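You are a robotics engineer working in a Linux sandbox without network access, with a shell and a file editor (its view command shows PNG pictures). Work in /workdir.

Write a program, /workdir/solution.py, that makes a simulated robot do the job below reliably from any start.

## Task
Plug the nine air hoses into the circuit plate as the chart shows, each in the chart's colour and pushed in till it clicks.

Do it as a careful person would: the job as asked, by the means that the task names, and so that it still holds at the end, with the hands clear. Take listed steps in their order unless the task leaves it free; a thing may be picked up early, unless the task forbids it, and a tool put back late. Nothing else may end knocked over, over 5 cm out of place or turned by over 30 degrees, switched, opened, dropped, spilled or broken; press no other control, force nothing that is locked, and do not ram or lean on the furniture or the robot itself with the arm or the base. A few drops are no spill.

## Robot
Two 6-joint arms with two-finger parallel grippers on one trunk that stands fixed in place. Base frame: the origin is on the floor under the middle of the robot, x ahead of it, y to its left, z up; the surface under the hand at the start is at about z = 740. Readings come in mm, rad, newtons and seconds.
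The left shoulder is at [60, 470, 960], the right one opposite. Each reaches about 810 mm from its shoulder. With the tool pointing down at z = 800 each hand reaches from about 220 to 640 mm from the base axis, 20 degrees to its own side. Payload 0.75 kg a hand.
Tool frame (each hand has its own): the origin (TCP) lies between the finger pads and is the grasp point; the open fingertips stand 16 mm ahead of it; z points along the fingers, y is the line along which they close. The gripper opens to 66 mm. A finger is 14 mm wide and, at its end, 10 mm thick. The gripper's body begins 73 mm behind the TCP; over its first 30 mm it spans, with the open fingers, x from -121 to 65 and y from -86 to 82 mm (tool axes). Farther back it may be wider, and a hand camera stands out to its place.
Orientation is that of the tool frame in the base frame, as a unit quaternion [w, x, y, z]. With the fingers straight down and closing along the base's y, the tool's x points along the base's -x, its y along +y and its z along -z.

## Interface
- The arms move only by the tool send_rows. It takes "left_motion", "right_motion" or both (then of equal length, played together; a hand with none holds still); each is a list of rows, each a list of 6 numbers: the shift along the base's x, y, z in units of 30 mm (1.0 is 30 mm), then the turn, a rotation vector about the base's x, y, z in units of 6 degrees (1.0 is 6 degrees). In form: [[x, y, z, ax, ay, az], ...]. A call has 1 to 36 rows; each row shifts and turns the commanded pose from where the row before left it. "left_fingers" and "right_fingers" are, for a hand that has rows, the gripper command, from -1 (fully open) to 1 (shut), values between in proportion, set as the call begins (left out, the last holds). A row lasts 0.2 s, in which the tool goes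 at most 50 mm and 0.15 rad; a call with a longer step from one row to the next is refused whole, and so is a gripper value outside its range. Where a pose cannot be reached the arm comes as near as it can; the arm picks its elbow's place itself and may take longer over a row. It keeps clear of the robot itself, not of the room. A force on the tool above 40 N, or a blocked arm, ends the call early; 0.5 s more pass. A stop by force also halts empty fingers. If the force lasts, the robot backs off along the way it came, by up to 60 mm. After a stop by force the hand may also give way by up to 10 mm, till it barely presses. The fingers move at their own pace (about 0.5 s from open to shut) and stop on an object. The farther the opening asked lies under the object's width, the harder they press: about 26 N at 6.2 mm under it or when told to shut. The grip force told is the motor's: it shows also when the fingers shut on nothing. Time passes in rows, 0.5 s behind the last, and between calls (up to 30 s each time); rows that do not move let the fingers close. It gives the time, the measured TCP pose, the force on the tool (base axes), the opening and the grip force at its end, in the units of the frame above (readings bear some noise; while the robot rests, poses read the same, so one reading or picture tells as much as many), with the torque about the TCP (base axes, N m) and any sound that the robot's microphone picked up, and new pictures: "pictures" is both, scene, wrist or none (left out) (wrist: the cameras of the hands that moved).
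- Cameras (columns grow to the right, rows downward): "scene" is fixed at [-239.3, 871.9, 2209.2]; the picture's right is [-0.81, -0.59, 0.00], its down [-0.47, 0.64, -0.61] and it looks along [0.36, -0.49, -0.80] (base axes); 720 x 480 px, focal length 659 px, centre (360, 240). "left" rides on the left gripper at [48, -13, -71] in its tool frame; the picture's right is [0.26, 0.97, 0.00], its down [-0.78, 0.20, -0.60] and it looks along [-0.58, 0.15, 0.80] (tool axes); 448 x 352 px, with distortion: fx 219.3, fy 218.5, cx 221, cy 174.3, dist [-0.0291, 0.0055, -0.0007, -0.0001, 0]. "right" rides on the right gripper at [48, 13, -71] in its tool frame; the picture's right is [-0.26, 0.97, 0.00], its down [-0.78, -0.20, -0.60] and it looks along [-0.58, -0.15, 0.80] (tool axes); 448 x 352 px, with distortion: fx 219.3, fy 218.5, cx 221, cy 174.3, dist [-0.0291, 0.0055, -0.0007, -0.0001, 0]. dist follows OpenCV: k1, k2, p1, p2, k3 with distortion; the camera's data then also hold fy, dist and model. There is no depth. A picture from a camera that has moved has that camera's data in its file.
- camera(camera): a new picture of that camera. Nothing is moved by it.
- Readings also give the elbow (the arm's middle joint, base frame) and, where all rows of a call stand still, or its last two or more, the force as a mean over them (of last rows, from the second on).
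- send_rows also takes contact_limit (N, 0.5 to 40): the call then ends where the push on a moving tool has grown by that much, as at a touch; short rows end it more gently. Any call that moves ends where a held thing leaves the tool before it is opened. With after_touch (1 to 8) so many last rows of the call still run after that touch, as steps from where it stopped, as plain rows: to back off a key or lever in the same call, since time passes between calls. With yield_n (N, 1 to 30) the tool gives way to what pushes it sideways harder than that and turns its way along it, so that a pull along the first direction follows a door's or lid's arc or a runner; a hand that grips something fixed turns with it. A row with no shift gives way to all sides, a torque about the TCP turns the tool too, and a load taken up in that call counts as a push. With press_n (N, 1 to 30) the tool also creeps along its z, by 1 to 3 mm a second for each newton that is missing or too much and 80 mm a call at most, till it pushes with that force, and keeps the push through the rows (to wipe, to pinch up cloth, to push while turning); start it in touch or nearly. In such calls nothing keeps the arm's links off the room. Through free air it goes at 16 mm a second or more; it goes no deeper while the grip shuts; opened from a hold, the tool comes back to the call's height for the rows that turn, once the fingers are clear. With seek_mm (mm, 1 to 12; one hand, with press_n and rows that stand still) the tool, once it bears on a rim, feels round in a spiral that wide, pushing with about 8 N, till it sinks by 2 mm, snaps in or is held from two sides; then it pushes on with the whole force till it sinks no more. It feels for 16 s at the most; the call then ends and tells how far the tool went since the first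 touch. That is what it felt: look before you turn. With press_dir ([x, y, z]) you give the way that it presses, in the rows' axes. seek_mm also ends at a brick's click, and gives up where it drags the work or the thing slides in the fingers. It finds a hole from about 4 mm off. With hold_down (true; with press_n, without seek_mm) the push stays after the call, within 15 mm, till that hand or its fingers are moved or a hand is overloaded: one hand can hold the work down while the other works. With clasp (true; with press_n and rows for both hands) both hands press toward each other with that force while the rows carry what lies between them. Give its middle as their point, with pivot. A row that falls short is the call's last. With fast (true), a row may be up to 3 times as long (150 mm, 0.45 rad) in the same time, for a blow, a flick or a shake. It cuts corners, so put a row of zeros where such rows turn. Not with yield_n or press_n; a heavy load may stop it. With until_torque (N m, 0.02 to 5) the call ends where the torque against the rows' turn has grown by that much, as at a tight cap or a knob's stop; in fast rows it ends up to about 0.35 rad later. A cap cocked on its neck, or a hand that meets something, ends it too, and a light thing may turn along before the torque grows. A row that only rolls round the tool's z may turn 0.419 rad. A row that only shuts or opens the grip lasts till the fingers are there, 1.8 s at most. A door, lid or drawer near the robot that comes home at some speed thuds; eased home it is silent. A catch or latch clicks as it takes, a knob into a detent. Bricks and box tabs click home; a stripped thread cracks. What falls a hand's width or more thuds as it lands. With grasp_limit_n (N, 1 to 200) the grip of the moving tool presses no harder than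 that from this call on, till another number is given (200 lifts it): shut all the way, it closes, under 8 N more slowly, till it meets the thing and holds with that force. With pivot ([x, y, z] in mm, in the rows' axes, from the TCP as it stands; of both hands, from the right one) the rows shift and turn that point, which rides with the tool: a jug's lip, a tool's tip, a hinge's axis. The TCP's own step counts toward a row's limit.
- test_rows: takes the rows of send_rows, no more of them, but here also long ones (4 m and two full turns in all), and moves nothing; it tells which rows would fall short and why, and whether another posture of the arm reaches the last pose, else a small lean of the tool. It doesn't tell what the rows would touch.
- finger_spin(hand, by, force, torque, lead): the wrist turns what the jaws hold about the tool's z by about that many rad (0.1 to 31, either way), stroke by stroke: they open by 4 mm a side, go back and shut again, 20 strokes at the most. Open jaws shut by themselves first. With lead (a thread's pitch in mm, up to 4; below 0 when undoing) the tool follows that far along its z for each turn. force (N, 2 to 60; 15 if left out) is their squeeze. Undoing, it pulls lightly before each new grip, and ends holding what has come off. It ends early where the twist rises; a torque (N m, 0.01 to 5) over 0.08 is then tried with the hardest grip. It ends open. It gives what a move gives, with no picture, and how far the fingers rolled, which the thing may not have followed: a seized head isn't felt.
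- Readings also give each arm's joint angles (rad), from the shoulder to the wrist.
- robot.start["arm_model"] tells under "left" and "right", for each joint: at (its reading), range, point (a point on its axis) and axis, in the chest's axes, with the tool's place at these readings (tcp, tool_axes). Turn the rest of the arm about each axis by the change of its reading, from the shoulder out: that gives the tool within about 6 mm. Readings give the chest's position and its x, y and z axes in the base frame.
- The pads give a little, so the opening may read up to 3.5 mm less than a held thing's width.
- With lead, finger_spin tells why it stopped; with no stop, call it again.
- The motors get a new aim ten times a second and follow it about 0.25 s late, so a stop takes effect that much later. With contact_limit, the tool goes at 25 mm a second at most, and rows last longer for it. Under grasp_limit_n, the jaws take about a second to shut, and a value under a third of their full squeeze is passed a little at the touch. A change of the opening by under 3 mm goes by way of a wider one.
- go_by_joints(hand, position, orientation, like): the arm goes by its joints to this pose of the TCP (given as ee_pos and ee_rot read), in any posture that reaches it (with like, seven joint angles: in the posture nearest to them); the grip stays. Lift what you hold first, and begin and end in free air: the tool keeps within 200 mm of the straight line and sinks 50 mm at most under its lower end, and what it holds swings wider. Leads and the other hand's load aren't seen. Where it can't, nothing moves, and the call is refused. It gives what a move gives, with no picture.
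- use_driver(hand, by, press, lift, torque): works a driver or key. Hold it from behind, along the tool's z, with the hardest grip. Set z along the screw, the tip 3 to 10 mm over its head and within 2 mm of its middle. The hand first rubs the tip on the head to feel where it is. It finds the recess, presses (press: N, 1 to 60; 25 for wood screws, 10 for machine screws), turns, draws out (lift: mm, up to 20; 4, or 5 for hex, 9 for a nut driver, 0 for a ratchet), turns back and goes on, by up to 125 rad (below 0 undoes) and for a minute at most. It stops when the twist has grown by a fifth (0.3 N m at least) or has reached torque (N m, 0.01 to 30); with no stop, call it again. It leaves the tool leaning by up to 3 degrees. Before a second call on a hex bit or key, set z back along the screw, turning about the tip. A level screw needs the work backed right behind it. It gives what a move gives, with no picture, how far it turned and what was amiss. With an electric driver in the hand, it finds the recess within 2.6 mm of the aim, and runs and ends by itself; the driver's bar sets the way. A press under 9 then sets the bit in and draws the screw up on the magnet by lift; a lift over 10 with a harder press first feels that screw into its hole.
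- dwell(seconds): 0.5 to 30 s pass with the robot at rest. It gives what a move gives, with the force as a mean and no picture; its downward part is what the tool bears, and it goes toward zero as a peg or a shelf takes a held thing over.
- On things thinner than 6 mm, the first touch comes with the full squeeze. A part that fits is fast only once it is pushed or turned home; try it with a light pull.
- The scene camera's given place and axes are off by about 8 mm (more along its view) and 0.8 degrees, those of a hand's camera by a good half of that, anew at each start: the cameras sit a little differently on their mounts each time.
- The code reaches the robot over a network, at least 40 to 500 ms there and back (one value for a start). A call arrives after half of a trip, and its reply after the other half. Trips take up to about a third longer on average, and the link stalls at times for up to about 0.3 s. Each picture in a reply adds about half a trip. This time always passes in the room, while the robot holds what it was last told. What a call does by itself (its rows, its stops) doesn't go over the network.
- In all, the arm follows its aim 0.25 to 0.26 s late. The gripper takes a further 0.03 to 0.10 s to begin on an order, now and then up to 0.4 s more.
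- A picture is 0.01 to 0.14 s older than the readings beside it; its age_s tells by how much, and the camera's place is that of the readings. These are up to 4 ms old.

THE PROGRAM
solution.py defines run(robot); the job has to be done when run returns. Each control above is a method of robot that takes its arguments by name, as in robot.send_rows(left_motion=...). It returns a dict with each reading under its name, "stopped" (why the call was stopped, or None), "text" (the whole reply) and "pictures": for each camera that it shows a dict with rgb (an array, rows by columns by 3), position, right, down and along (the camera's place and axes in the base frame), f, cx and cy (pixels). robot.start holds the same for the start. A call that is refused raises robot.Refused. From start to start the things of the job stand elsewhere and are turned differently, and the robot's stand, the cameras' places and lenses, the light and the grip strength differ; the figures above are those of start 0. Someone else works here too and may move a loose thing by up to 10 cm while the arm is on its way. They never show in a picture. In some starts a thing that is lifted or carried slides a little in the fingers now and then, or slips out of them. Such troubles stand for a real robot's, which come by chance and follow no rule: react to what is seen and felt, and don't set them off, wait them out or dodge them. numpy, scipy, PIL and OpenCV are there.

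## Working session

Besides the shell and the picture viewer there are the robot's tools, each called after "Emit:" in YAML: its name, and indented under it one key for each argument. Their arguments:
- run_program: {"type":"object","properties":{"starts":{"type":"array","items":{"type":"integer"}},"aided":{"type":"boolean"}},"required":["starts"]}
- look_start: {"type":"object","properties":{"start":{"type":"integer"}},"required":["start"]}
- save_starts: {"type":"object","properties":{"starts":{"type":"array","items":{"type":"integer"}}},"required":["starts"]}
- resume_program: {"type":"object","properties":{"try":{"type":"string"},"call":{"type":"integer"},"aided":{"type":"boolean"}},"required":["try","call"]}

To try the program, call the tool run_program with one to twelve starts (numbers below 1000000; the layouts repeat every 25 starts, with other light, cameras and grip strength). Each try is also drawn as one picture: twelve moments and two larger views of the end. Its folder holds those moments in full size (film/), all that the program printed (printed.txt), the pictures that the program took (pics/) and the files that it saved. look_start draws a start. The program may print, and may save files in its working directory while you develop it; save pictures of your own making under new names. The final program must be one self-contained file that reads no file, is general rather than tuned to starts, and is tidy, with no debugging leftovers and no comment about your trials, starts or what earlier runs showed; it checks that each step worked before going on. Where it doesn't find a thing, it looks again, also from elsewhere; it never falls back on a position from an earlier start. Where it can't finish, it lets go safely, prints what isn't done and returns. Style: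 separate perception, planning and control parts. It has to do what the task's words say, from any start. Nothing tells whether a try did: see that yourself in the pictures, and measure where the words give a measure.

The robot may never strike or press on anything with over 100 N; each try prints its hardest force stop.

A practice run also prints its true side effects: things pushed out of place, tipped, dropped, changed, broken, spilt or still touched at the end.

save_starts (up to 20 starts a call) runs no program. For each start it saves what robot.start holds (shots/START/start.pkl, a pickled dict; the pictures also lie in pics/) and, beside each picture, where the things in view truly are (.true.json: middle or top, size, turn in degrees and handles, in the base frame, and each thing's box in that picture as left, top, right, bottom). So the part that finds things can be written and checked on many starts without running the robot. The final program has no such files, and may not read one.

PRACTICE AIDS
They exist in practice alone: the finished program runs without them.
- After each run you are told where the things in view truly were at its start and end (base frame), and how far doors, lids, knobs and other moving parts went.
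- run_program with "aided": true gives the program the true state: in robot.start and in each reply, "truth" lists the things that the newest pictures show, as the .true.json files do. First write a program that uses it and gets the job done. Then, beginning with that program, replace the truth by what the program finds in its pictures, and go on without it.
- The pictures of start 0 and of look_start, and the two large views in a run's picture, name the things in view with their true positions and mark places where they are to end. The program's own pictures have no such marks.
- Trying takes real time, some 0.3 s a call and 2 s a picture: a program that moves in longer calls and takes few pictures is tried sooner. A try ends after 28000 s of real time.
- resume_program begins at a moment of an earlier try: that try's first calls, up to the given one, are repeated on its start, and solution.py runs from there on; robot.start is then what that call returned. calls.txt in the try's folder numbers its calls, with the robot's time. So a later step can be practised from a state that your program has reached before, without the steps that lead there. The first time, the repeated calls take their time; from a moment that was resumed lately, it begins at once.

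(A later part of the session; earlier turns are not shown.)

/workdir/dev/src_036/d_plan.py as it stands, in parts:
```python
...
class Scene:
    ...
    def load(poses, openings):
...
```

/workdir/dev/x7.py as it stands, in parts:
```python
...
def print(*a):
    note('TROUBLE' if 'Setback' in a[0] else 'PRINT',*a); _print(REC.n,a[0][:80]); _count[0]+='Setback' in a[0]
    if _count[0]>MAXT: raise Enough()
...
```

Emit:
run_program:
  starts: [150,151,152,153,154,155,156,157,158,159,160,161]

```text
start 150: the program ran to its end; ended at 1165 s after 552 calls; force stops 0; side effects: none; picture: runs/036_start150/film.png
truly, at the start (base frame, mm): air hose middle [443.0, 358.0, 743.0]; hose plug middle [298.0, 351.0, 747.0], turned -87.0 degrees; hose plug middle [588.0, 365.0, 747.0], turned -87.0 degrees; air hose middle [397.0, 312.0, 743.0]; hose plug middle [252.0, 307.0, 747.0], turned -88.0 degrees; hose plug middle [542.0, 316.0, 747.0], turned -88.0 degrees; air hose middle [457.0, 256.0, 743.0]; hose plug middle [315.0, 284.0, 747.0], turned -101.0 degrees; hose plug middle [600.0, 228.0, 747.0], turned -101.0 degrees; air hose middle [395.0, 214.0, 743.0]; hose plug middle [275.0, 211.0, 747.0], turned -89.0 degrees; hose plug middle [515.0, 217.0, 747.0], turned -89.0 degrees; air hose middle [395.0, 175.0, 743.0]; hose plug middle [274.0, 176.0, 747.0], turned -90.0 degrees; hose plug middle [515.0, 175.0, 747.0], turned -90.0 degrees; air hose middle [363.0, -332.0, 743.0]
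truly, at the end (base frame, mm): air hose middle [307.0, 19.0, 878.0]; hose plug middle [293.0, -28.0, 805.0], turned -168.0 degrees; hose plug middle [293.0, 62.0, 805.0], turned 25.0 degrees; air hose middle [301.0, -96.0, 843.0]; hose plug middle [293.0, -70.0, 805.0], turned -172.0 degrees; hose plug middle [360.0, -70.0, 805.0], turned 82.0 degrees; air hose middle [331.0, -186.0, 860.0]; hose plug middle [400.0, -242.0, 805.0], turned -7.0 degrees; hose plug middle [293.0, -112.0, 806.0], turned 8.0 degrees; air hose middle [406.0, -170.0, 865.0]; hose plug middle [398.0, -198.0, 805.0], turned -63.0 degrees; hose plug middle [374.0, -134.0, 805.0], turned 56.0 degrees; air hose middle [372.0, 37.0, 834.0]; hose plug middle [375.0, -7.0, 805.0], turned -138.0 degrees; hose plug middle [337.0, 63.0, 805.0], turned 104.0 degrees; air hose middle [440.0, -103.0, 869.0]
All nine hoses are plugged in.

start 151: the program ran to its end; ended at 1421 s after 672 calls; force stops 1, the hardest at 40 N; side effects: none; picture: runs/036_start151/film.png
truly, at the start (base frame, mm): air hose middle [479.0, 370.0, 743.0]; hose plug middle [339.0, 410.0, 747.0], turned -106.0 degrees; hose plug middle [618.0, 329.0, 747.0], turned -106.0 degrees; air hose middle [520.0, 197.0, 743.0]; hose plug middle [375.0, 193.0, 747.0], turned -88.0 degrees; hose plug middle [665.0, 201.0, 747.0], turned -88.0 degrees; air hose middle [462.0, 281.0, 743.0]; hose plug middle [317.0, 273.0, 747.0], turned -87.0 degrees; hose plug middle [607.0, 289.0, 747.0], turned -87.0 degrees; air hose middle [429.0, 245.0, 743.0]; hose plug middle [309.0, 242.0, 747.0], turned -89.0 degrees; hose plug middle [549.0, 248.0, 747.0], turned -89.0 degrees; air hose middle [348.0, 234.0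, 745.0]; hose plug middle [235.0, 210.0, 747.0], turned -92.0 degrees; hose plug middle [443.0, 304.0, 748.0], turned -42.0 degrees; air hose middle [364.0, -322.0, 743.0]
truly, at the end (base frame, mm): air hose middle [304.0, -97.0, 858.0]; hose plug middle [293.0, -70.0, 805.0], turned -174.0 degrees; hose plug middle [360.0, -70.0, 805.0], turned 75.0 degrees; air hose middle [308.0, 18.0, 878.0]; hose plug middle [293.0, -28.0, 805.0], turned -133.0 degrees; hose plug middle [293.0, 64.0, 805.0], turned 1.0 degrees; air hose middle [333.0, -187.0, 863.0]; hose plug middle [400.0, -242.0, 805.0], turned 10.0 degrees; hose plug middle [293.0, -112.0, 805.0], turned 4.0 degrees; air hose middle [397.0, -172.0, 870.0]; hose plug middle [398.0, -198.0, 805.0], turned -63.0 degrees; hose plug middle [375.0, -134.0, 805.0], turned 63.0 degrees; air hose middle [366.0, 50.0, 831.0]; hose plug middle [339.0, 62.0, 805.0], turned 113.0 degrees; hose plug middle [375.0, -6.0, 805.0], turned -145.0 degrees; air hose middle [438.0, -104.0, 869.0]
Setback: the plug has shifted in the fingers
Setback: the plug is stuck in its port without a click
Setback: a move has failed: stopped in row 6 (right hand): the force on the tool passed its limit at 40 N (the readings are from after the stop); the commanded pose is now the measured one
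All nine hoses are plugged in.

start 152: the program ran to its end; ended at 1535 s after 788 calls; force stops 0; side effects: none; picture: runs/036_start152/film.png
truly, at the start (base frame, mm): air hose middle [492.0, 298.0, 743.0]; hose plug middle [347.0, 286.0, 747.0], turned -86.0 degrees; hose plug middle [637.0, 310.0, 747.0], turned -85.0 degrees; air hose middle [412.0, 274.0, 750.0]; hose plug middle [275.0, 311.0, 747.0], turned -94.0 degrees; hose plug middle [528.0, 194.0, 750.0], turned -135.0 degrees; air hose middle [423.0, 258.0, 743.0]; hose plug middle [277.0, 256.0, 747.0], turned -89.0 degrees; hose plug middle [568.0, 260.0, 747.0], turned -89.0 degrees; air hose middle [380.0, 217.0, 743.0]; hose plug middle [259.0, 216.0, 747.0], turned -90.0 degrees; hose plug middle [500.0, 215.0, 747.0], turned -90.0 degrees; air hose middle [420.0, 170.0, 743.0]; hose plug middle [300.0, 167.0, 747.0], turned -88.0 degrees; hose plug middle [540.0, 172.0, 747.0], turned -90.0 degrees; air hose middle [533.0, -331.0, 748.0]
truly, at the end (base frame, mm): air hose middle [330.0, -191.0, 856.0]; hose plug middle [400.0, -241.0, 805.0], turned 46.0 degrees; hose plug middle [293.0, -111.0, 806.0], turned -25.0 degrees; air hose middle [296.0, 23.0, 882.0]; hose plug middle [293.0, 64.0, 805.0], turned 110.0 degrees; hose plug middle [293.0, -28.0, 805.0], turned 116.0 degrees; air hose middle [301.0, -92.0, 839.0]; hose plug middle [293.0, -69.0, 805.0], turned 179.0 degrees; hose plug middle [361.0, -70.0, 805.0], turned 85.0 degrees; air hose middle [391.0, -170.0, 871.0]; hose plug middle [399.0, -198.0, 805.0], turned 54.0 degrees; hose plug middle [374.0, -134.0, 805.0], turned 36.0 degrees; air hose middle [344.0, -1.0, 847.0]; hose plug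 middle [338.0, 63.0, 805.0], turned -105.0 degrees; hose plug middle [375.0, -5.0, 805.0], turned 18.0 degrees; air hose middle [431.0, -16.0, 867.0]
Setback: the plug has shifted in the fingers
Setback: the fingers have missed the plug
Setback: the fingers have missed the plug
All nine hoses are plugged in.

start 153: the program ran to its end; ended at 3440 s after 1781 calls; force stops 0; side effects: none; picture: runs/036_start153/film.png
truly, at the start (base frame, mm): air hose middle [447.0, 370.0, 743.0]; hose plug middle [303.0, 374.0, 747.0], turned -98.0 degrees; hose plug middle [592.0, 373.0, 747.0], turned -90.0 degrees; air hose middle [526.0, 347.0, 744.0]; hose plug middle [405.0, 425.0, 747.0], turned -128.0 degrees; hose plug middle [658.0, 288.0, 747.0], turned -113.0 degrees; air hose middle [383.0, 311.0, 743.0]; hose plug middle [239.0, 290.0, 747.0], turned -81.0 degrees; hose plug middle [527.0, 326.0, 747.0], turned -87.0 degrees; air hose middle [404.0, 225.0, 743.0]; hose plug middle [284.0, 223.0, 747.0], turned -89.0 degrees; hose plug middle [524.0, 228.0, 747.0], turned -89.0 degrees; air hose middle [385.0, 174.0, 743.0]; hose plug middle [265.0, 179.0, 747.0], turned -92.0 degrees; hose plug middle [505.0, 170.0, 747.0], turned -92.0 degrees; air hose middle [354.0, -348.0, 744.0]
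truly, at the end (base frame, mm): air hose middle [233.0, -85.0, 799.0]; hose plug middle [293.0, -28.0, 806.0], turned -170.0 degrees; hose plug middle [182.0, -95.0, 683.0], turned 85.0 degrees; air hose middle [332.0, -183.0, 866.0]; hose plug middle [293.0, -112.0, 806.0], turned 153.0 degrees; hose plug middle [400.0, -242.0, 805.0], turned -120.0 degrees; air hose middle [313.0, -104.0, 848.0]; hose plug middle [360.0, -70.0, 805.0], turned -76.0 degrees; hose plug middle [293.0, -70.0, 805.0], turned 5.0 degrees; air hose middle [396.0, -167.0, 871.0]; hose plug middle [373.0, -134.0, 805.0], turned -116.0 degrees; hose plug middle [400.0, -198.0, 805.0], turned -128.0 degrees; air hose middle [369.0, 41.0, 831.0]; hose plug middle [374.0, -6.0, 805.0], turned -146.0 degrees; hose plug middle [338.0, 62.0, 805.0], turned 99.0 degrees; air hose middle [493.0, -40.0, 870.0]
Setback: the plug has shifted in the fingers
Setback: the fingers have missed the plug
Setback: the fingers have missed the plug
Setback: the plug has shifted in the fingers
Setback: no way found to take the loose blue hose
Setback: no way found to take the loose blue hose
Setback: no way found to take the loose blue hose
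Setback: no way found to take the loose blue hose
Setback: no way found to take the loose blue hose
Setback: no way found to take the loose blue hose
Setback: no way found to take the loose blue hose
Setback: no way found to take the loose blue hose
Setback: no way found to take the loose blue hose
Setback: no way found to take the loose blue hose
Setback: no way found to take the loose blue hose
Setback: no way found to take the loose blue hose
Setback: no way found to take the loose blue hose
Setback: no way found to take the loose blue hose
Setback: no way found to take the loose blue hose
Setback: no way found to take the loose blue hose
Setback: no way found to take the loose blue hose
Setback: no way found to take the loose blue hose
Setback: no way found to take the loose blue hose
Setback: no way found to take the loose blue hose
Setback: no way found to take the loose blue hose
Setback: no way found to take the loose blue hose
Setback: no way found to take the loose blue hose
Setback: no way found to take the loose blue hose
Setback: no way found to take the loose blue hose
Setback: no way found to take the loose blue hose
Setback: no way found to take the loose blue hose
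Setback: no way found to take the loose blue hose
Setback: no way found to take the loose blue hose
Setback: no way found to take the loose blue hose
Setback: no way found to take the loose blue hose
Setback: no way found to take the loose blue hose
Not done: the blue hose from P1 to S1.

start 154: the program ran to its end; ended at 1198 s after 626 calls; force stops 0; side effects: none; picture: runs/036_start154/film.png
truly, at the start (base frame, mm): air hose middle [574.0, 323.0, 743.0]; hose plug middle [434.0, 361.0, 747.0], turned -105.0 degrees; hose plug middle [714.0, 285.0, 747.0], turned -105.0 degrees; air hose middle [456.0, 305.0, 743.0]; hose plug middle [316.0, 347.0, 747.0], turned -107.0 degrees; hose plug middle [595.0, 263.0, 747.0], turned -107.0 degrees; air hose middle [458.0, 214.0, 743.0]; hose plug middle [313.0, 216.0, 747.0], turned -91.0 degrees; hose plug middle [604.0, 212.0, 747.0], turned -91.0 degrees; air hose middle [565.0, 165.0, 743.0]; hose plug middle [446.0, 152.0, 747.0], turned -83.0 degrees; hose plug middle [685.0, 179.0, 747.0], turned -83.0 degrees; air hose middle [444.0, 134.0, 743.0]; hose plug middle [324.0, 124.0, 747.0], turned -85.0 degrees; hose plug middle [564.0, 144.0, 747.0], turned -85.0 degrees; air hose middle [479.0, -399.0, 743.0]
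truly, at the end (base frame, mm): air hose middle [407.0, -228.0, 870.0]; hose plug middle [343.0, -162.0, 805.0], turned -124.0 degrees; hose plug middle [448.0, -292.0, 805.0], turned 145.0 degrees; air hose middle [361.0, -45.0, 878.0]; hose plug middle [343.0, 13.0, 806.0], turned -144.0 degrees; hose plug middle [343.0, -78.0, 805.0], turned 103.0 degrees; air hose middle [384.0, -140.0, 877.0]; hose plug middle [342.0, -119.0, 805.0], turned -108.0 degrees; hose plug middle [411.0, -120.0, 805.0], turned 57.0 degrees; air hose middle [423.0, -7.0, 856.0]; hose plug middle [425.0, -56.0, 805.0], turned -156.0 degrees; hose plug middle [387.0, 14.0, 805.0], turned 105.0 degrees; air hose middle [463.0, -204.0, 851.0]; hose plug middle [450.0, -248.0, 806.0], turned -50.0 degrees; hose plug middle [425.0, -184.0, 805.0], turned 146.0 degrees; air hose middle [477.0, -158.0, 869.0]
Setback: the hose lies out of reach
Setback: the hose lies out of reach
All nine hoses are plugged in.

start 155: the program ran to its end; ended at 1113 s after 558 calls; force stops 0; side effects: none; picture: runs/036_start155/film.png
truly, at the start (base frame, mm): air hose middle [492.0, 343.0, 746.0]; hose plug middle [348.0, 363.0, 747.0], turned -85.0 degrees; hose plug middle [637.0, 337.0, 747.0], turned 92.0 degrees; air hose middle [416.0, 343.0, 745.0]; hose plug middle [274.0, 334.0, 747.0], turned -93.0 degrees; hose plug middle [550.0, 396.0, 747.0], turned -62.0 degrees; air hose middle [482.0, 253.0, 743.0]; hose plug middle [338.0, 267.0, 747.0], turned -95.0 degrees; hose plug middle [627.0, 239.0, 747.0], turned -96.0 degrees; air hose middle [444.0, 236.0, 744.0]; hose plug middle [326.0, 216.0, 747.0], turned -81.0 degrees; hose plug middle [559.0, 271.0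, 748.0], turned -66.0 degrees; air hose middle [407.0, 172.0, 743.0]; hose plug middle [286.0, 169.0, 747.0], turned -88.0 degrees; hose plug middle [527.0, 176.0, 747.0], turned -88.0 degrees; air hose middle [430.0, -327.0, 743.0]
truly, at the end (base frame, mm): air hose middle [297.0, -89.0, 836.0]; hose plug middle [360.0, -70.0, 805.0], turned 131.0 degrees; hose plug middle [294.0, -70.0, 805.0], turned 95.0 degrees; air hose middle [304.0, 21.0, 881.0]; hose plug middle [293.0, 64.0, 806.0], turned -175.0 degrees; hose plug middle [293.0, -27.0, 805.0], turned 39.0 degrees; air hose middle [330.0, -186.0, 859.0]; hose plug middle [400.0, -242.0, 805.0], turned 4.0 degrees; hose plug middle [293.0, -111.0, 805.0], turned 5.0 degrees; air hose middle [401.0, -168.0, 870.0]; hose plug middle [376.0, -134.0, 805.0], turned -116.0 degrees; hose plug middle [398.0, -198.0, 805.0], turned 156.0 degrees; air hose middle [353.0, 2.0, 857.0]; hose plug middle [375.0, -6.0, 805.0], turned -160.0 degrees; hose plug middle [338.0, 62.0, 805.0], turned 102.0 degrees; air hose middle [491.0, 107.0, 871.0]
All nine hoses are plugged in.

start 156: the program ran to its end; ended at 1135 s after 589 calls; force stops 0; side effects: none; picture: runs/036_start156/film.png
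truly, at the start (base frame, mm): air hose middle [494.0, 317.0, 743.0]; hose plug middle [351.0, 343.0, 747.0], turned -101.0 degrees; hose plug middle [637.0, 291.0, 747.0], turned -100.0 degrees; air hose middle [495.0, 259.0, 744.0]; hose plug middle [364.0, 321.0, 747.0], turned -116.0 degrees; hose plug middle [631.0, 208.0, 747.0], turned -108.0 degrees; air hose middle [376.0, 289.0, 743.0]; hose plug middle [234.0, 319.0, 747.0], turned -102.0 degrees; hose plug middle [518.0, 259.0, 747.0], turned -102.0 degrees; air hose middle [409.0, 225.0, 743.0]; hose plug middle [289.0, 225.0, 747.0], turned -90.0 degrees; hose plug middle [529.0, 225.0, 747.0], turned -90.0 degrees; air hose middle [380.0, 186.0, 743.0]; hose plug middle [260.0, 186.0, 747.0], turned -90.0 degrees; hose plug middle [500.0, 187.0, 747.0], turned -90.0 degrees; air hose middle [489.0, -350.0, 743.0]
truly, at the end (base frame, mm): air hose middle [298.0, -96.0, 838.0]; hose plug middle [360.0, -71.0, 805.0], turned -138.0 degrees; hose plug middle [294.0, -71.0, 805.0], turned 5.0 degrees; air hose middle [302.0, 19.0, 881.0]; hose plug middle [293.0, -28.0, 805.0], turned -171.0 degrees; air hose middle [336.0, -185.0, 868.0]; hose plug middle [293.0, -112.0, 805.0], turned -174.0 degrees; hose plug middle [400.0, -242.0, 806.0], turned -135.0 degrees; air hose middle [394.0, -165.0, 870.0]; hose plug middle [374.0, -134.0, 805.0], turned -115.0 degrees; hose plug middle [400.0, -198.0, 805.0], turned -128.0 degrees; air hose middle [376.0, 35.0, 850.0]; hose plug middle [375.0, -6.0, 805.0], turned -146.0 degrees; hose plug middle [338.0, 62.0, 805.0], turned 154.0 degrees; air hose middle [497.0, -36.0, 870.0]; hose plug middle [526.0, -12.0, 805.0], turned -7.0 degrees
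Setback: the plug has shifted in the fingers
All nine hoses are plugged in.

start 157: the program ran to its end; ended at 1241 s after 554 calls; force stops 0; side effects: none; picture: runs/036_start157/film.png
truly, at the start (base frame, mm): air hose middle [515.0, 292.0, 743.0]; hose plug middle [370.0, 287.0, 747.0], turned -91.0 degrees; hose plug middle [660.0, 301.0, 747.0], turned -88.0 degrees; air hose middle [426.0, 300.0, 743.0]; hose plug middle [288.0, 255.0, 747.0], turned -72.0 degrees; hose plug middle [564.0, 344.0, 747.0], turned -72.0 degrees; air hose middle [526.0, 214.0, 743.0]; hose plug middle [382.0, 228.0, 747.0], turned -96.0 degrees; hose plug middle [671.0, 199.0, 747.0], turned -96.0 degrees; air hose middle [437.0, 180.0, 743.0]; hose plug middle [317.0, 173.0, 747.0], turned -87.0 degrees; hose plug middle [557.0, 187.0, 747.0], turned -87.0 degrees; air hose middle [464.0, 137.0, 743.0]; hose plug middle [344.0, 140.0, 747.0], turned -91.0 degrees; hose plug middle [584.0, 135.0, 747.0], turned -91.0 degrees; air hose middle [409.0, -378.0, 743.0]
truly, at the end (base frame, mm): air hose middle [382.0, -146.0, 875.0]; hose plug middle [342.0, -120.0, 805.0], turned -113.0 degrees; hose plug middle [411.0, -120.0, 805.0], turned 58.0 degrees; air hose middle [395.0, -231.0, 872.0]; hose plug middle [449.0, -292.0, 806.0], turned 51.0 degrees; hose plug middle [343.0, -162.0, 806.0], turned 50.0 degrees; air hose middle [348.0, -45.0, 880.0]; hose plug middle [342.0, -78.0, 806.0], turned -108.0 degrees; hose plug middle [343.0, 13.0, 806.0], turned 27.0 degrees; air hose middle [390.0, -39.0, 859.0]; hose plug middle [387.0, 14.0, 805.0], turned -125.0 degrees; hose plug middle [425.0, -56.0, 805.0], turned 18.0 degrees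; air hose middle [463.0, -205.0, 852.0]; hose plug middle [450.0, -248.0, 805.0], turned -62.0 degrees; hose plug middle [425.0, -185.0, 805.0], turned 149.0 degrees; air hose middle [489.0, -62.0, 866.0]
All nine hoses are plugged in.

start 158: the program ran to its end; ended at 2159 s after 1047 calls; force stops 1, the hardest at 40 N; side effects: none; picture: runs/036_start158/film.png
truly, at the start (base frame, mm): air hose middle [547.0, 321.0, 743.0]; hose plug middle [402.0, 328.0, 747.0], turned -93.0 degrees; hose plug middle [692.0, 313.0, 747.0], turned -93.0 degrees; air hose middle [501.0, 274.0, 743.0]; hose plug middle [356.0, 290.0, 747.0], turned -96.0 degrees; hose plug middle [645.0, 258.0, 747.0], turned -96.0 degrees; air hose middle [490.0, 232.0, 743.0]; hose plug middle [346.0, 246.0, 747.0], turned -96.0 degrees; hose plug middle [635.0, 218.0, 747.0], turned -96.0 degrees; air hose middle [463.0, 198.0, 743.0]; hose plug middle [344.0, 212.0, 747.0], turned -97.0 degrees; hose plug middle [583.0, 184.0, 747.0], turned -97.0 degrees; air hose middle [460.0, 145.0, 743.0]; hose plug middle [340.0, 153.0, 747.0], turned -94.0 degrees; hose plug middle [580.0, 137.0, 747.0], turned -94.0 degrees; air hose middle [452.0, -356.0, 743.0]
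truly, at the end (base frame, mm): air hose middle [397.0, -46.0, 880.0]; hose plug middle [392.0, -78.0, 805.0], turned -93.0 degrees; hose plug middle [393.0, 13.0, 805.0], turned 34.0 degrees; air hose middle [431.0, -140.0, 878.0]; hose plug middle [392.0, -119.0, 806.0], turned -98.0 degrees; hose plug middle [461.0, -120.0, 805.0], turned 55.0 degrees; air hose middle [439.0, -232.0, 870.0]; hose plug middle [500.0, -292.0, 805.0], turned 50.0 degrees; hose plug middle [392.0, -162.0, 805.0], turned 49.0 degrees; air hose middle [500.0, -232.0, 828.0]; hose plug middle [475.0, -184.0, 805.0], turned -56.0 degrees; hose plug middle [498.0, -247.0, 805.0], turned 51.0 degrees; air hose middle [452.0, -42.0, 851.0]; hose plug middle [475.0, -56.0, 805.0], turned -159.0 degrees; hose plug middle [437.0, 14.0, 805.0], turned 126.0 degrees; air hose middle [537.0, -54.0, 863.0]
Setback: the hanging plug is not in view
Setback: the hanging plug is not in view
Setback: the hanging plug is not in view
Setback: the hanging plug is not in view
Setback: no way found to pick a red hose
Setback: no way found to pick a red hose
Setback: no way found to pick a red hose
Setback: no way found to pick a red hose
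Setback: no way found to pick a red hose
Setback: no way found to pick a red hose
All nine hoses are plugged in.

start 159: the program ran to its end; ended at 1035 s after 550 calls; force stops 0; side effects: none; picture: runs/036_start159/film.png
truly, at the start (base frame, mm): air hose middle [547.0, 399.0, 743.0]; hose plug middle [402.0, 411.0, 747.0], turned -95.0 degrees; hose plug middle [692.0, 387.0, 747.0], turned -95.0 degrees; air hose middle [502.0, 307.0, 743.0]; hose plug middle [357.0, 308.0, 747.0], turned -90.0 degrees; hose plug middle [648.0, 305.0, 747.0], turned -91.0 degrees; air hose middle [459.0, 272.0, 743.0]; hose plug middle [313.0, 269.0, 747.0], turned -89.0 degrees; hose plug middle [604.0, 274.0, 747.0], turned -89.0 degrees; air hose middle [445.0, 213.0, 743.0]; hose plug middle [325.0, 212.0, 747.0], turned -90.0 degrees; hose plug middle [565.0, 214.0, 747.0], turned -90.0 degrees; air hose middle [518.0, 193.0, 743.0]; hose plug middle [398.0, 199.0, 747.0], turned -93.0 degrees; hose plug middle [638.0, 187.0, 747.0], turned -93.0 degrees; air hose middle [492.0, -336.0, 743.0]
truly, at the end (base frame, mm): air hose middle [351.0, 5.0, 880.0]; hose plug middle [342.0, -28.0, 805.0], turned -98.0 degrees; hose plug middle [343.0, 63.0, 805.0], turned 34.0 degrees; air hose middle [385.0, -81.0, 880.0]; hose plug middle [342.0, -69.0, 805.0], turned -109.0 degrees; hose plug middle [411.0, -70.0, 806.0], turned 48.0 degrees; air hose middle [383.0, -184.0, 861.0]; hose plug middle [448.0, -241.0, 806.0], turned -56.0 degrees; hose plug middle [343.0, -111.0, 805.0], turned 11.0 degrees; air hose middle [445.0, -173.0, 870.0]; hose plug middle [448.0, -198.0, 806.0], turned -71.0 degrees; hose plug middle [425.0, -134.0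, 805.0], turned 55.0 degrees; air hose middle [416.0, 34.0, 866.0]; hose plug middle [425.0, -6.0, 805.0], turned -136.0 degrees; hose plug middle [386.0, 63.0, 806.0], turned 103.0 degrees; air hose middle [542.0, 111.0, 870.0]
All nine hoses are plugged in.

start 160: the program ran to its end; ended at 1059 s after 548 calls; force stops 0; side effects: none; picture: runs/036_start160/film.png
truly, at the start (base frame, mm): air hose middle [529.0, 296.0, 743.0]; hose plug middle [384.0, 294.0, 747.0], turned -89.0 degrees; hose plug middle [674.0, 297.0, 747.0], turned -89.0 degrees; air hose middle [452.0, 284.0, 743.0]; hose plug middle [307.0, 286.0, 747.0], turned -91.0 degrees; hose plug middle [597.0, 281.0, 747.0], turned -91.0 degrees; air hose middle [559.0, 201.0, 743.0]; hose plug middle [415.0, 221.0, 747.0], turned -98.0 degrees; hose plug middle [702.0, 181.0, 747.0], turned -98.0 degrees; air hose middle [460.0, 181.0, 743.0]; hose plug middle [340.0, 178.0, 747.0], turned -88.0 degrees; hose plug middle [580.0, 184.0, 747.0], turned -88.0 degrees; air hose middle [464.0, 132.0, 743.0]; hose plug middle [344.0, 141.0, 747.0], turned -94.0 degrees; hose plug middle [584.0, 123.0, 747.0], turned -94.0 degrees; air hose middle [436.0, -376.0, 743.0]
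truly, at the end (base frame, mm): air hose middle [348.0, -45.0, 879.0]; hose plug middle [342.0, -78.0, 806.0], turned -108.0 degrees; hose plug middle [342.0, 14.0, 805.0], turned 29.0 degrees; air hose middle [394.0, -152.0, 861.0]; hose plug middle [343.0, -120.0, 805.0], turned -107.0 degrees; hose plug middle [410.0, -120.0, 805.0], turned 60.0 degrees; air hose middle [404.0, -228.0, 870.0]; hose plug middle [342.0, -162.0, 805.0], turned -131.0 degrees; hose plug middle [448.0, -292.0, 805.0], turned 156.0 degrees; air hose middle [411.0, -26.0, 862.0]; hose plug middle [386.0, 14.0, 805.0], turned -132.0 degrees; hose plug middle [424.0, -56.0, 805.0], turned 50.0 degrees; air hose middle [459.0, -205.0, 857.0]; hose plug middle [449.0, -248.0, 805.0], turned -31.0 degrees; hose plug middle [425.0, -185.0, 805.0], turned 142.0 degrees; air hose middle [495.0, -69.0, 859.0]
All nine hoses are plugged in.

start 161: the program ran to its end; ended at 1382 s after 659 calls; force stops 0; side effects: none; picture: runs/036_start161/film.png
truly, at the start (base frame, mm): air hose middle [542.0, 291.0, 743.0]; hose plug middle [404.0, 337.0, 747.0], turned -108.0 degrees; hose plug middle [680.0, 246.0, 747.0], turned -108.0 degrees; air hose middle [499.0, 361.0, 743.0]; hose plug middle [362.0, 409.0, 747.0], turned -109.0 degrees; hose plug middle [636.0, 312.0, 747.0], turned -109.0 degrees; air hose middle [377.0, 274.0, 743.0]; hose plug middle [232.0, 288.0, 747.0], turned -96.0 degrees; hose plug middle [521.0, 259.0, 747.0], turned -96.0 degrees; air hose middle [393.0, 211.0, 743.0]; hose plug middle [273.0, 211.0, 747.0], turned -90.0 degrees; hose plug middle [513.0, 211.0, 747.0], turned -90.0 degrees; air hose middle [401.0, 180.0, 743.0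]; hose plug middle [281.0, 180.0, 747.0], turned -90.0 degrees; hose plug middle [521.0, 180.0, 747.0], turned -90.0 degrees; air hose middle [504.0, -320.0, 743.0]
truly, at the end (base frame, mm): air hose middle [308.0, 23.0, 878.0]; hose plug middle [293.0, -27.0, 805.0], turned -169.0 degrees; hose plug middle [293.0, 64.0, 805.0], turned 32.0 degrees; air hose middle [333.0, -180.0, 864.0]; hose plug middle [293.0, -111.0, 805.0], turned -173.0 degrees; hose plug middle [400.0, -242.0, 805.0], turned -140.0 degrees; air hose middle [313.0, -106.0, 854.0]; hose plug middle [361.0, -71.0, 805.0], turned -77.0 degrees; hose plug middle [294.0, -70.0, 806.0], turned 7.0 degrees; air hose middle [396.0, -170.0, 870.0]; hose plug middle [400.0, -198.0, 805.0], turned 20.0 degrees; hose plug middle [374.0, -134.0, 805.0], turned 60.0 degrees; air hose middle [371.0, 42.0, 833.0]; hose plug middle [375.0, -5.0, 805.0], turned -137.0 degrees; hose plug middle [338.0, 63.0, 805.0], turned 99.0 degrees; air hose middle [437.0, -14.0, 866.0]
Setback: the fingers have missed the plug
Setback: the fingers have missed the plug
Setback: the fingers have missed the plug
Setback: a move has failed: the way is out of reach
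All nine hoses are plugged in.
```

```bash
cd /workdir; ls runs/036_start153 runs/036_start153/pics | head -30; ls runs/036_start153/pics | wc -l; head -c 1500 runs/036_start153/printed.txt; sed -n 1,12p runs/036_start153/calls.txt | cut -c1-250
```

```text
runs/036_start153:
calls.txt
film
film.png
pics
printed.txt
solution.py

runs/036_start153/pics:
000_left.json
000_left.png
000_right.json
000_right.png
000_scene.json
000_scene.png
005_left.json
005_left.png
007_left.json
007_left.png
010_left.json
010_left.png
012_left.json
012_left.png
015_left.json
015_left.png
019_right.json
019_right.png
021_right.json
021_right.png
024_right.json
1176
Setback: the plug has shifted in the fingers
Setback: the fingers have missed the plug
Setback: the fingers have missed the plug
Setback: the plug has shifted in the fingers
Setback: no way found to take the loose blue hose
Setback: no way found to take the loose blue hose
Setback: no way found to take the loose blue hose
Setback: no way found to take the loose blue hose
Setback: no way found to take the loose blue hose
Setback: no way found to take the loose blue hose
Setback: no way found to take the loose blue hose
Setback: no way found to take the loose blue hose
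Setback: no way found to take the loose blue hose
Setback: no way found to take the loose blue hose
Setback: no way found to take the loose blue hose
Setback: no way found to take the loose blue hose
Setback: no way found to take the loose blue hose
Setback: no way found to take the loose blue hose
Setback: no way found to take the loose blue hose
Setback: no way found to take the loose blue hose
Setback: no way found to take the loose blue hose
Setback: no way found to take the loose blue hose
Setback: no way found to take the loose blue hose
Setback: no way found to take the loose blue hose
Setback: no way found to take the loose blue hose
Setback: no way found to take the loose blue hose
Setback: no way found to take the loose blue hose
Setback: no way found to take the loose blue hose
Setback: no way found to take the loose blue hose
Setback: no way found to take the loose blue hose
Setback: no way found to t1 1.8 s go_by_joints
2 3.1 s go_by_joints
3 6.5 s send_rows
4 6.6 s camera
5 10.0 s send_rows
6 10.1 s camera
7 14.2 s send_rows
8 14.2 s camera
9 18.1 s send_rows
10 18.2 s camera
11 23.7 s send_rows
12 23.8 s camera
```

View /workdir/runs/036_start153/film.png

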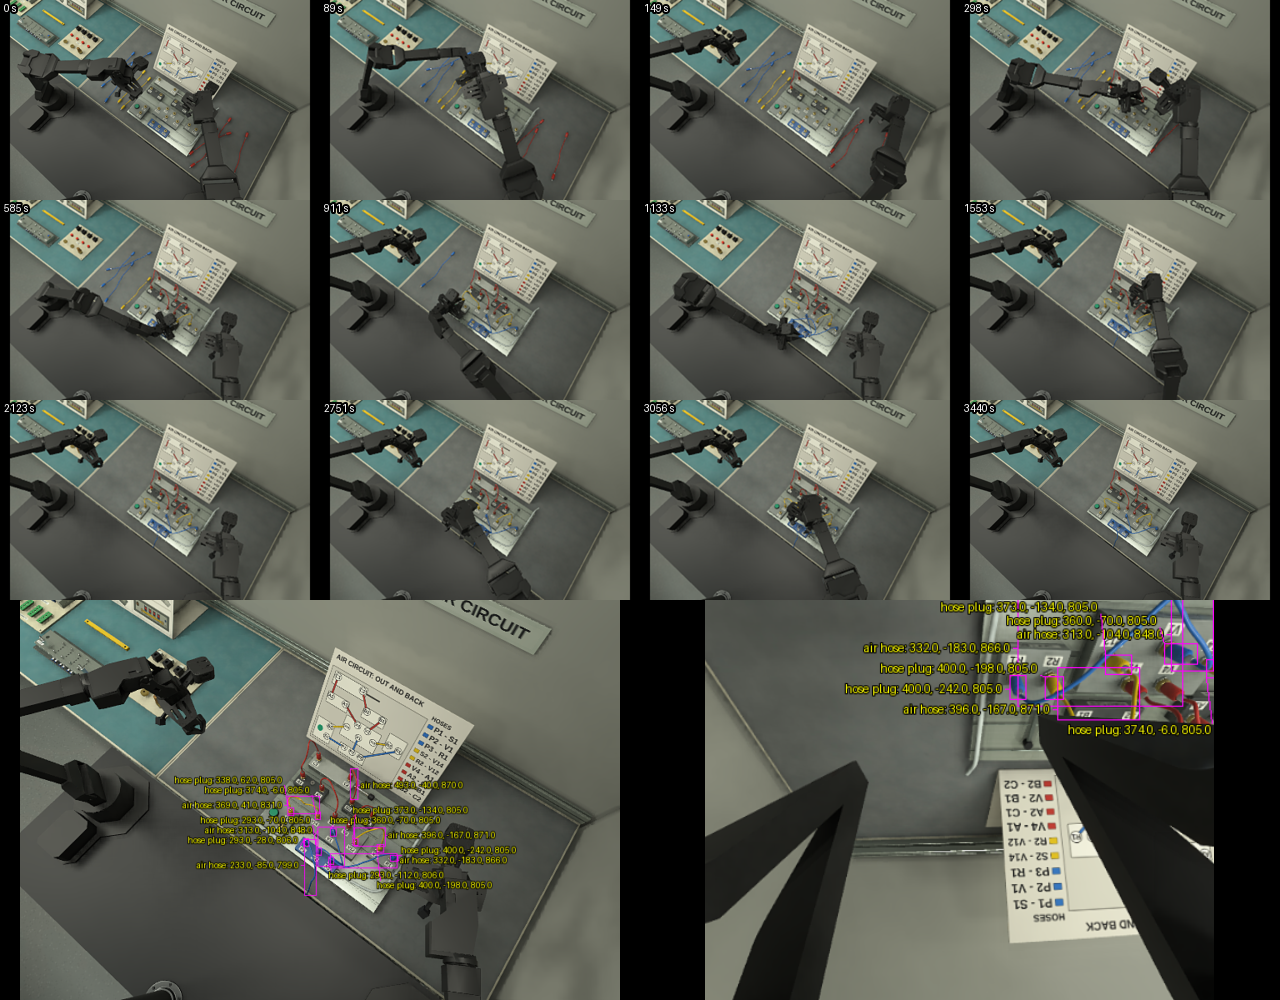

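```bash
cd /workdir; awk '$2>1040 && $2<1290' runs/036_start153/calls.txt | awk '{printf "%s:%s:%s ", $1,$2,substr($4,1,1)}'; echo; cat > dev/v3.py <<'E'
import sys,glob,cv2,numpy as np,json,os
run,a,b=sys.argv[1],int(sys.argv[2]),int(sys.argv[3]); ims=[]
for f in sorted(glob.glob(f'/workdir/runs/{run}/pics/*.png'),key=lambda f:int(os.path.basename(f).split('_')[0])):
    n=int(os.path.basename(f).split('_')[0])
    if a<=n<=b:
        im=cv2.resize(cv2.imread(f),(336,264)); d=json.load(open(f[:-3]+'json')) if os.path.exists(f[:-3]+'json') else {}
        cv2.putText(im,os.path.basename(f)[:-4]+' '+str(np.round(d.get('position',[0])).astype(int)),(3,14),0,.45,(0,255,255)); ims.append(im)
cv2.imwrite('/workdir/v/m.png',np.vstack([np.hstack((ims+[0*ims[0]]*6)[i:i+5]) for i in range(0,len(ims),5)])); print(len(ims))
E
```

```text
524:1040.6:s 525:1040.7:c 526:1042.8:d 527:1044.2:s 528:1044.3:c 529:1045.8:s 530:1047.4:s 531:1047.5:c 532:1049.4:s 533:1051.4:s 534:1056.3:s 535:1061.3:s 536:1063.7:s 537:1063.8:c 538:1065.5:s 539:1066.5:s 540:1067.7:s 541:1068.9:s 542:1069.9:s 543:1073.3:s 544:1074.3:s 545:1075.4:s 546:1077.2:s 547:1078.4:s 548:1079.6:s 549:1080.8:s 550:1082.1:s 551:1083.1:s 552:1084.1:s 553:1087.7:s 554:1088.7:s 555:1090.5:s 556:1091.8:s 557:1093.2:s 558:1094.4:s 559:1095.6:s 560:1096.8:s 561:1097.8:s 562:1098.8:s 563:1102.2:s 564:1103.3:s 565:1104.3:s 566:1105.3:s 567:1108.9:s 568:1110.9:s 569:1112.0:s 570:1113.2:s 571:1114.8:s 572:1114.9:c 573:1117.0:d 574:1118.8:s 575:1118.9:c 576:1132.8:s 577:1138.0:s 578:1138.1:c 579:1138.4:c 580:1140.8:s 581:1140.9:c 582:1141.0:c 583:1143.0:s 584:1143.1:c 585:1143.3:c 586:1145.0:s 587:1146.7:d 588:1148.1:s 589:1150.3:s 590:1152.1:s 591:1157.5:s 592:1157.6:c 593:1173.6:s 594:1179.4:s 595:1179.5:c 596:1179.6:c 597:1182.0:s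 598:1182.1:c 599:1182.3:c 600:1184.3:s 601:1184.4:c 602:1184.6:c 603:1185.9:s 604:1187.5:s 605:1189.1:d 606:1190.5:s 607:1192.6:s 608:1194.4:s 609:1200.1:s 610:1200.2:c 611:1205.5:s 612:1207.9:s 613:1208.0:c 614:1210.0:d 615:1211.9:s 616:1212.0:c 617:1213.8:s 618:1215.9:s 619:1220.6:s 620:1224.2:s 621:1224.3:c 622:1226.2:s 623:1226.3:c 624:1229.0:s 625:1234.7:s 626:1234.8:c 627:1236.8:s 628:1236.9:c 629:1239.6:s 630:1243.3:s 631:1243.4:c 632:1245.3:s 633:1245.4:c 634:1247.9:s 635:1252.1:s 636:1252.2:c 637:1254.0:s 638:1254.1:c 639:1256.6:s 640:1260.2:s 641:1260.3:c 642:1262.2:s 643:1262.3:c 644:1265.0:s 645:1269.6:s 646:1269.7:c 647:1271.7:s 648:1271.8:c 649:1274.3:s 650:1279.1:s 651:1279.1:c 652:1281.1:s 653:1281.2:c 654:1283.7:s 655:1287.9:d 
```

```bash
cd /workdir; python3 dev/v3.py 036_start153 518 630
```

```text
19
```

View /workdir/v/m.png

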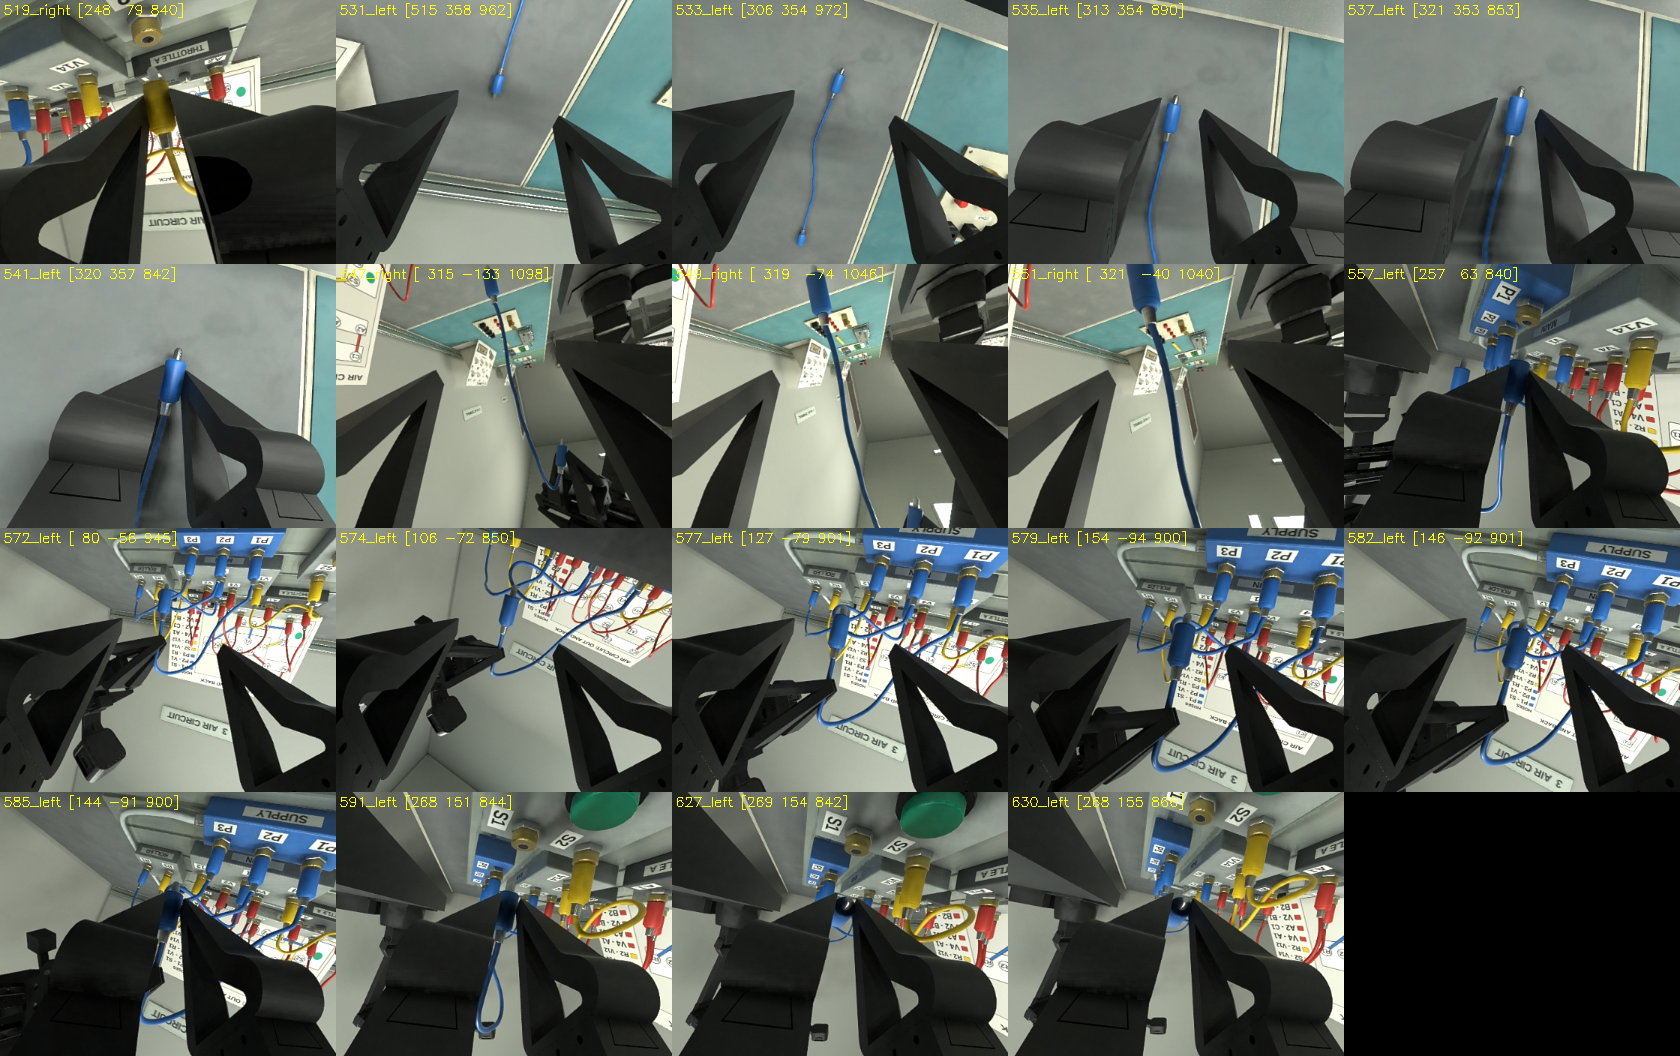

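```bash
cd /workdir; python3 dev/v3.py 036_start153 631 700
```

```text
25
```

View /workdir/v/m.png

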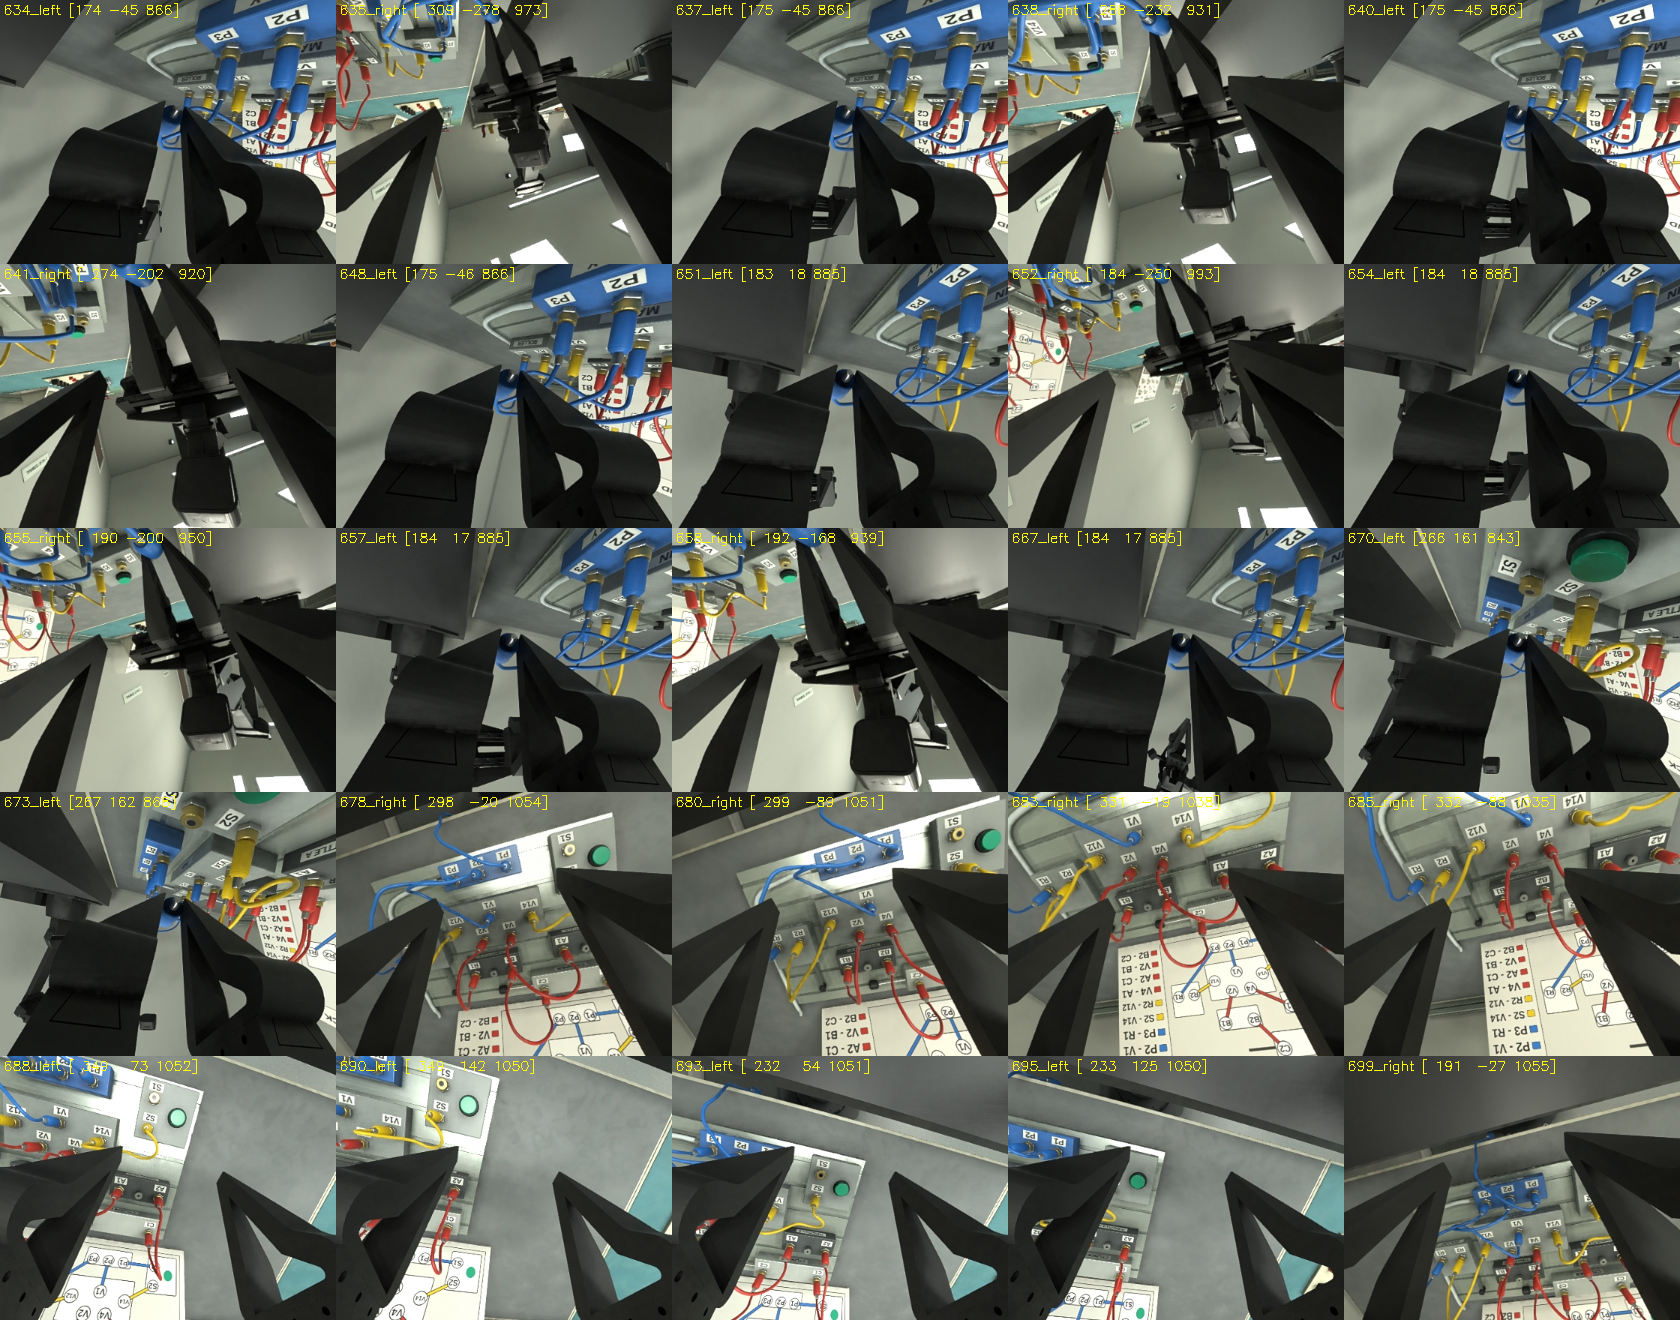

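```bash
cd /workdir; grep -n dwell runs/036_start158/calls.txt | head -30 | tr '\n' ' '; ls runs/036_start158/pics/*.png | xargs -n1 basename | sort -n | tr '\n' ' ' | sed 's/.png//g; s/_left/L/g; s/_right/R/g' | cut -c1-1500
```

```text
94:94 193.1 s dwell 240:240 496.5 s dwell 242:242 499.4 s dwell 244:244 502.4 s dwell 245:245 504.2 s dwell 253:253 524.7 s dwell 255:255 527.6 s dwell 257:257 530.5 s dwell 258:258 532.4 s dwell 266:266 553.0 s dwell 268:268 556.0 s dwell 270:270 559.0 s dwell 271:271 560.8 s dwell 279:279 582.0 s dwell 281:281 585.1 s dwell 283:283 588.0 s dwell 284:284 589.8 s dwell 341:341 720.8 s dwell 392:392 814.7 s dwell 443:443 909.9 s dwell 494:494 1006.1 s dwell 545:545 1103.2 s dwell 596:596 1200.2 s dwell 1047:1047 2158.9 s dwell 000L 000R 000_scene 005L 007L 010L 012L 015L 019R 021R 024R 026R 029R 033R 035R 038R 045R 052L 054L 057L 062L 068L 083R 097R 099R 101R 107R 113L 116L 119L 122L 132R 146R 148R 150R 155R 162R 175R 177R 180R 182R 188R 195L 198L 200L 207R 223R 225R 227R 231R 238R 251R 254R 256L 258R 260R 262R 265R 268R 272R 278L 281L 283L 289R 292L 295L 297L 303R 306L 309L 311L 317R 320L 322L 325L 331R 339R 341L 343R 345R 347R 350R 352R 354R 356R 358R 360R 362R 364L 366L 368L 371L 373L 375L 377L 379L 381L 383L 385L 393R 395L 397R 399R 401R 403R 405R 407R 409R 411R 413R 416R 418L 420L 422L 424L 426L 428L 430L 432L 434L 436L 439L 446R 448L 450R 452R 454R 456R 458R 460R 462R 465R 467R 469R 471L 473L 475L 477L 479L 481L 483L 485L 487L 490L 492L 499R 501L 503R 505R 507R 509R 511R 513R 515R 518R 520R 522R 524L 526L 528L 530L 532L 534L 536L 538L 540L 542L 545L 552R 554L 556R 558R 560R 562R 564R 566R 568R 570R 572R 575R 577L 579L 581L 583L 585L 587L 589L 591L 593L 595L 597L 605R 607L 609R 611R 613R 615R 617R 619R 621R 623R 625R 627R 629L 631L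 633L 635L 638L 640L 642L 644L 646L 648L 650L 657R 659R 661R 663R 665R 667R 669R 671R 674R 676R 678R 680L 682L 684L 686L 688L 690L 692L 694L 696L 698L 700R 702R 705R 708R 711L 713L 717L 719L 724L 730R 732R 734R 737R 746L 748L 750L 755L 760L 780R 793L 795L 797L 802L 808R 810R 812R 817R 825L 827L 829L 835R 857R 859R 861R 866R 872R 885L 887L 889L 894L 900R 902R 904R 907R 912L 925R 938L 940L 942L 948L 953R 955R 957R 962R 967L 980R 993L 995L 997L 999L 1005L 1010R 1012R 10
```

```bash
cd /workdir; python3 dev/v3.py 036_start158 250 356
```

```text
34
```

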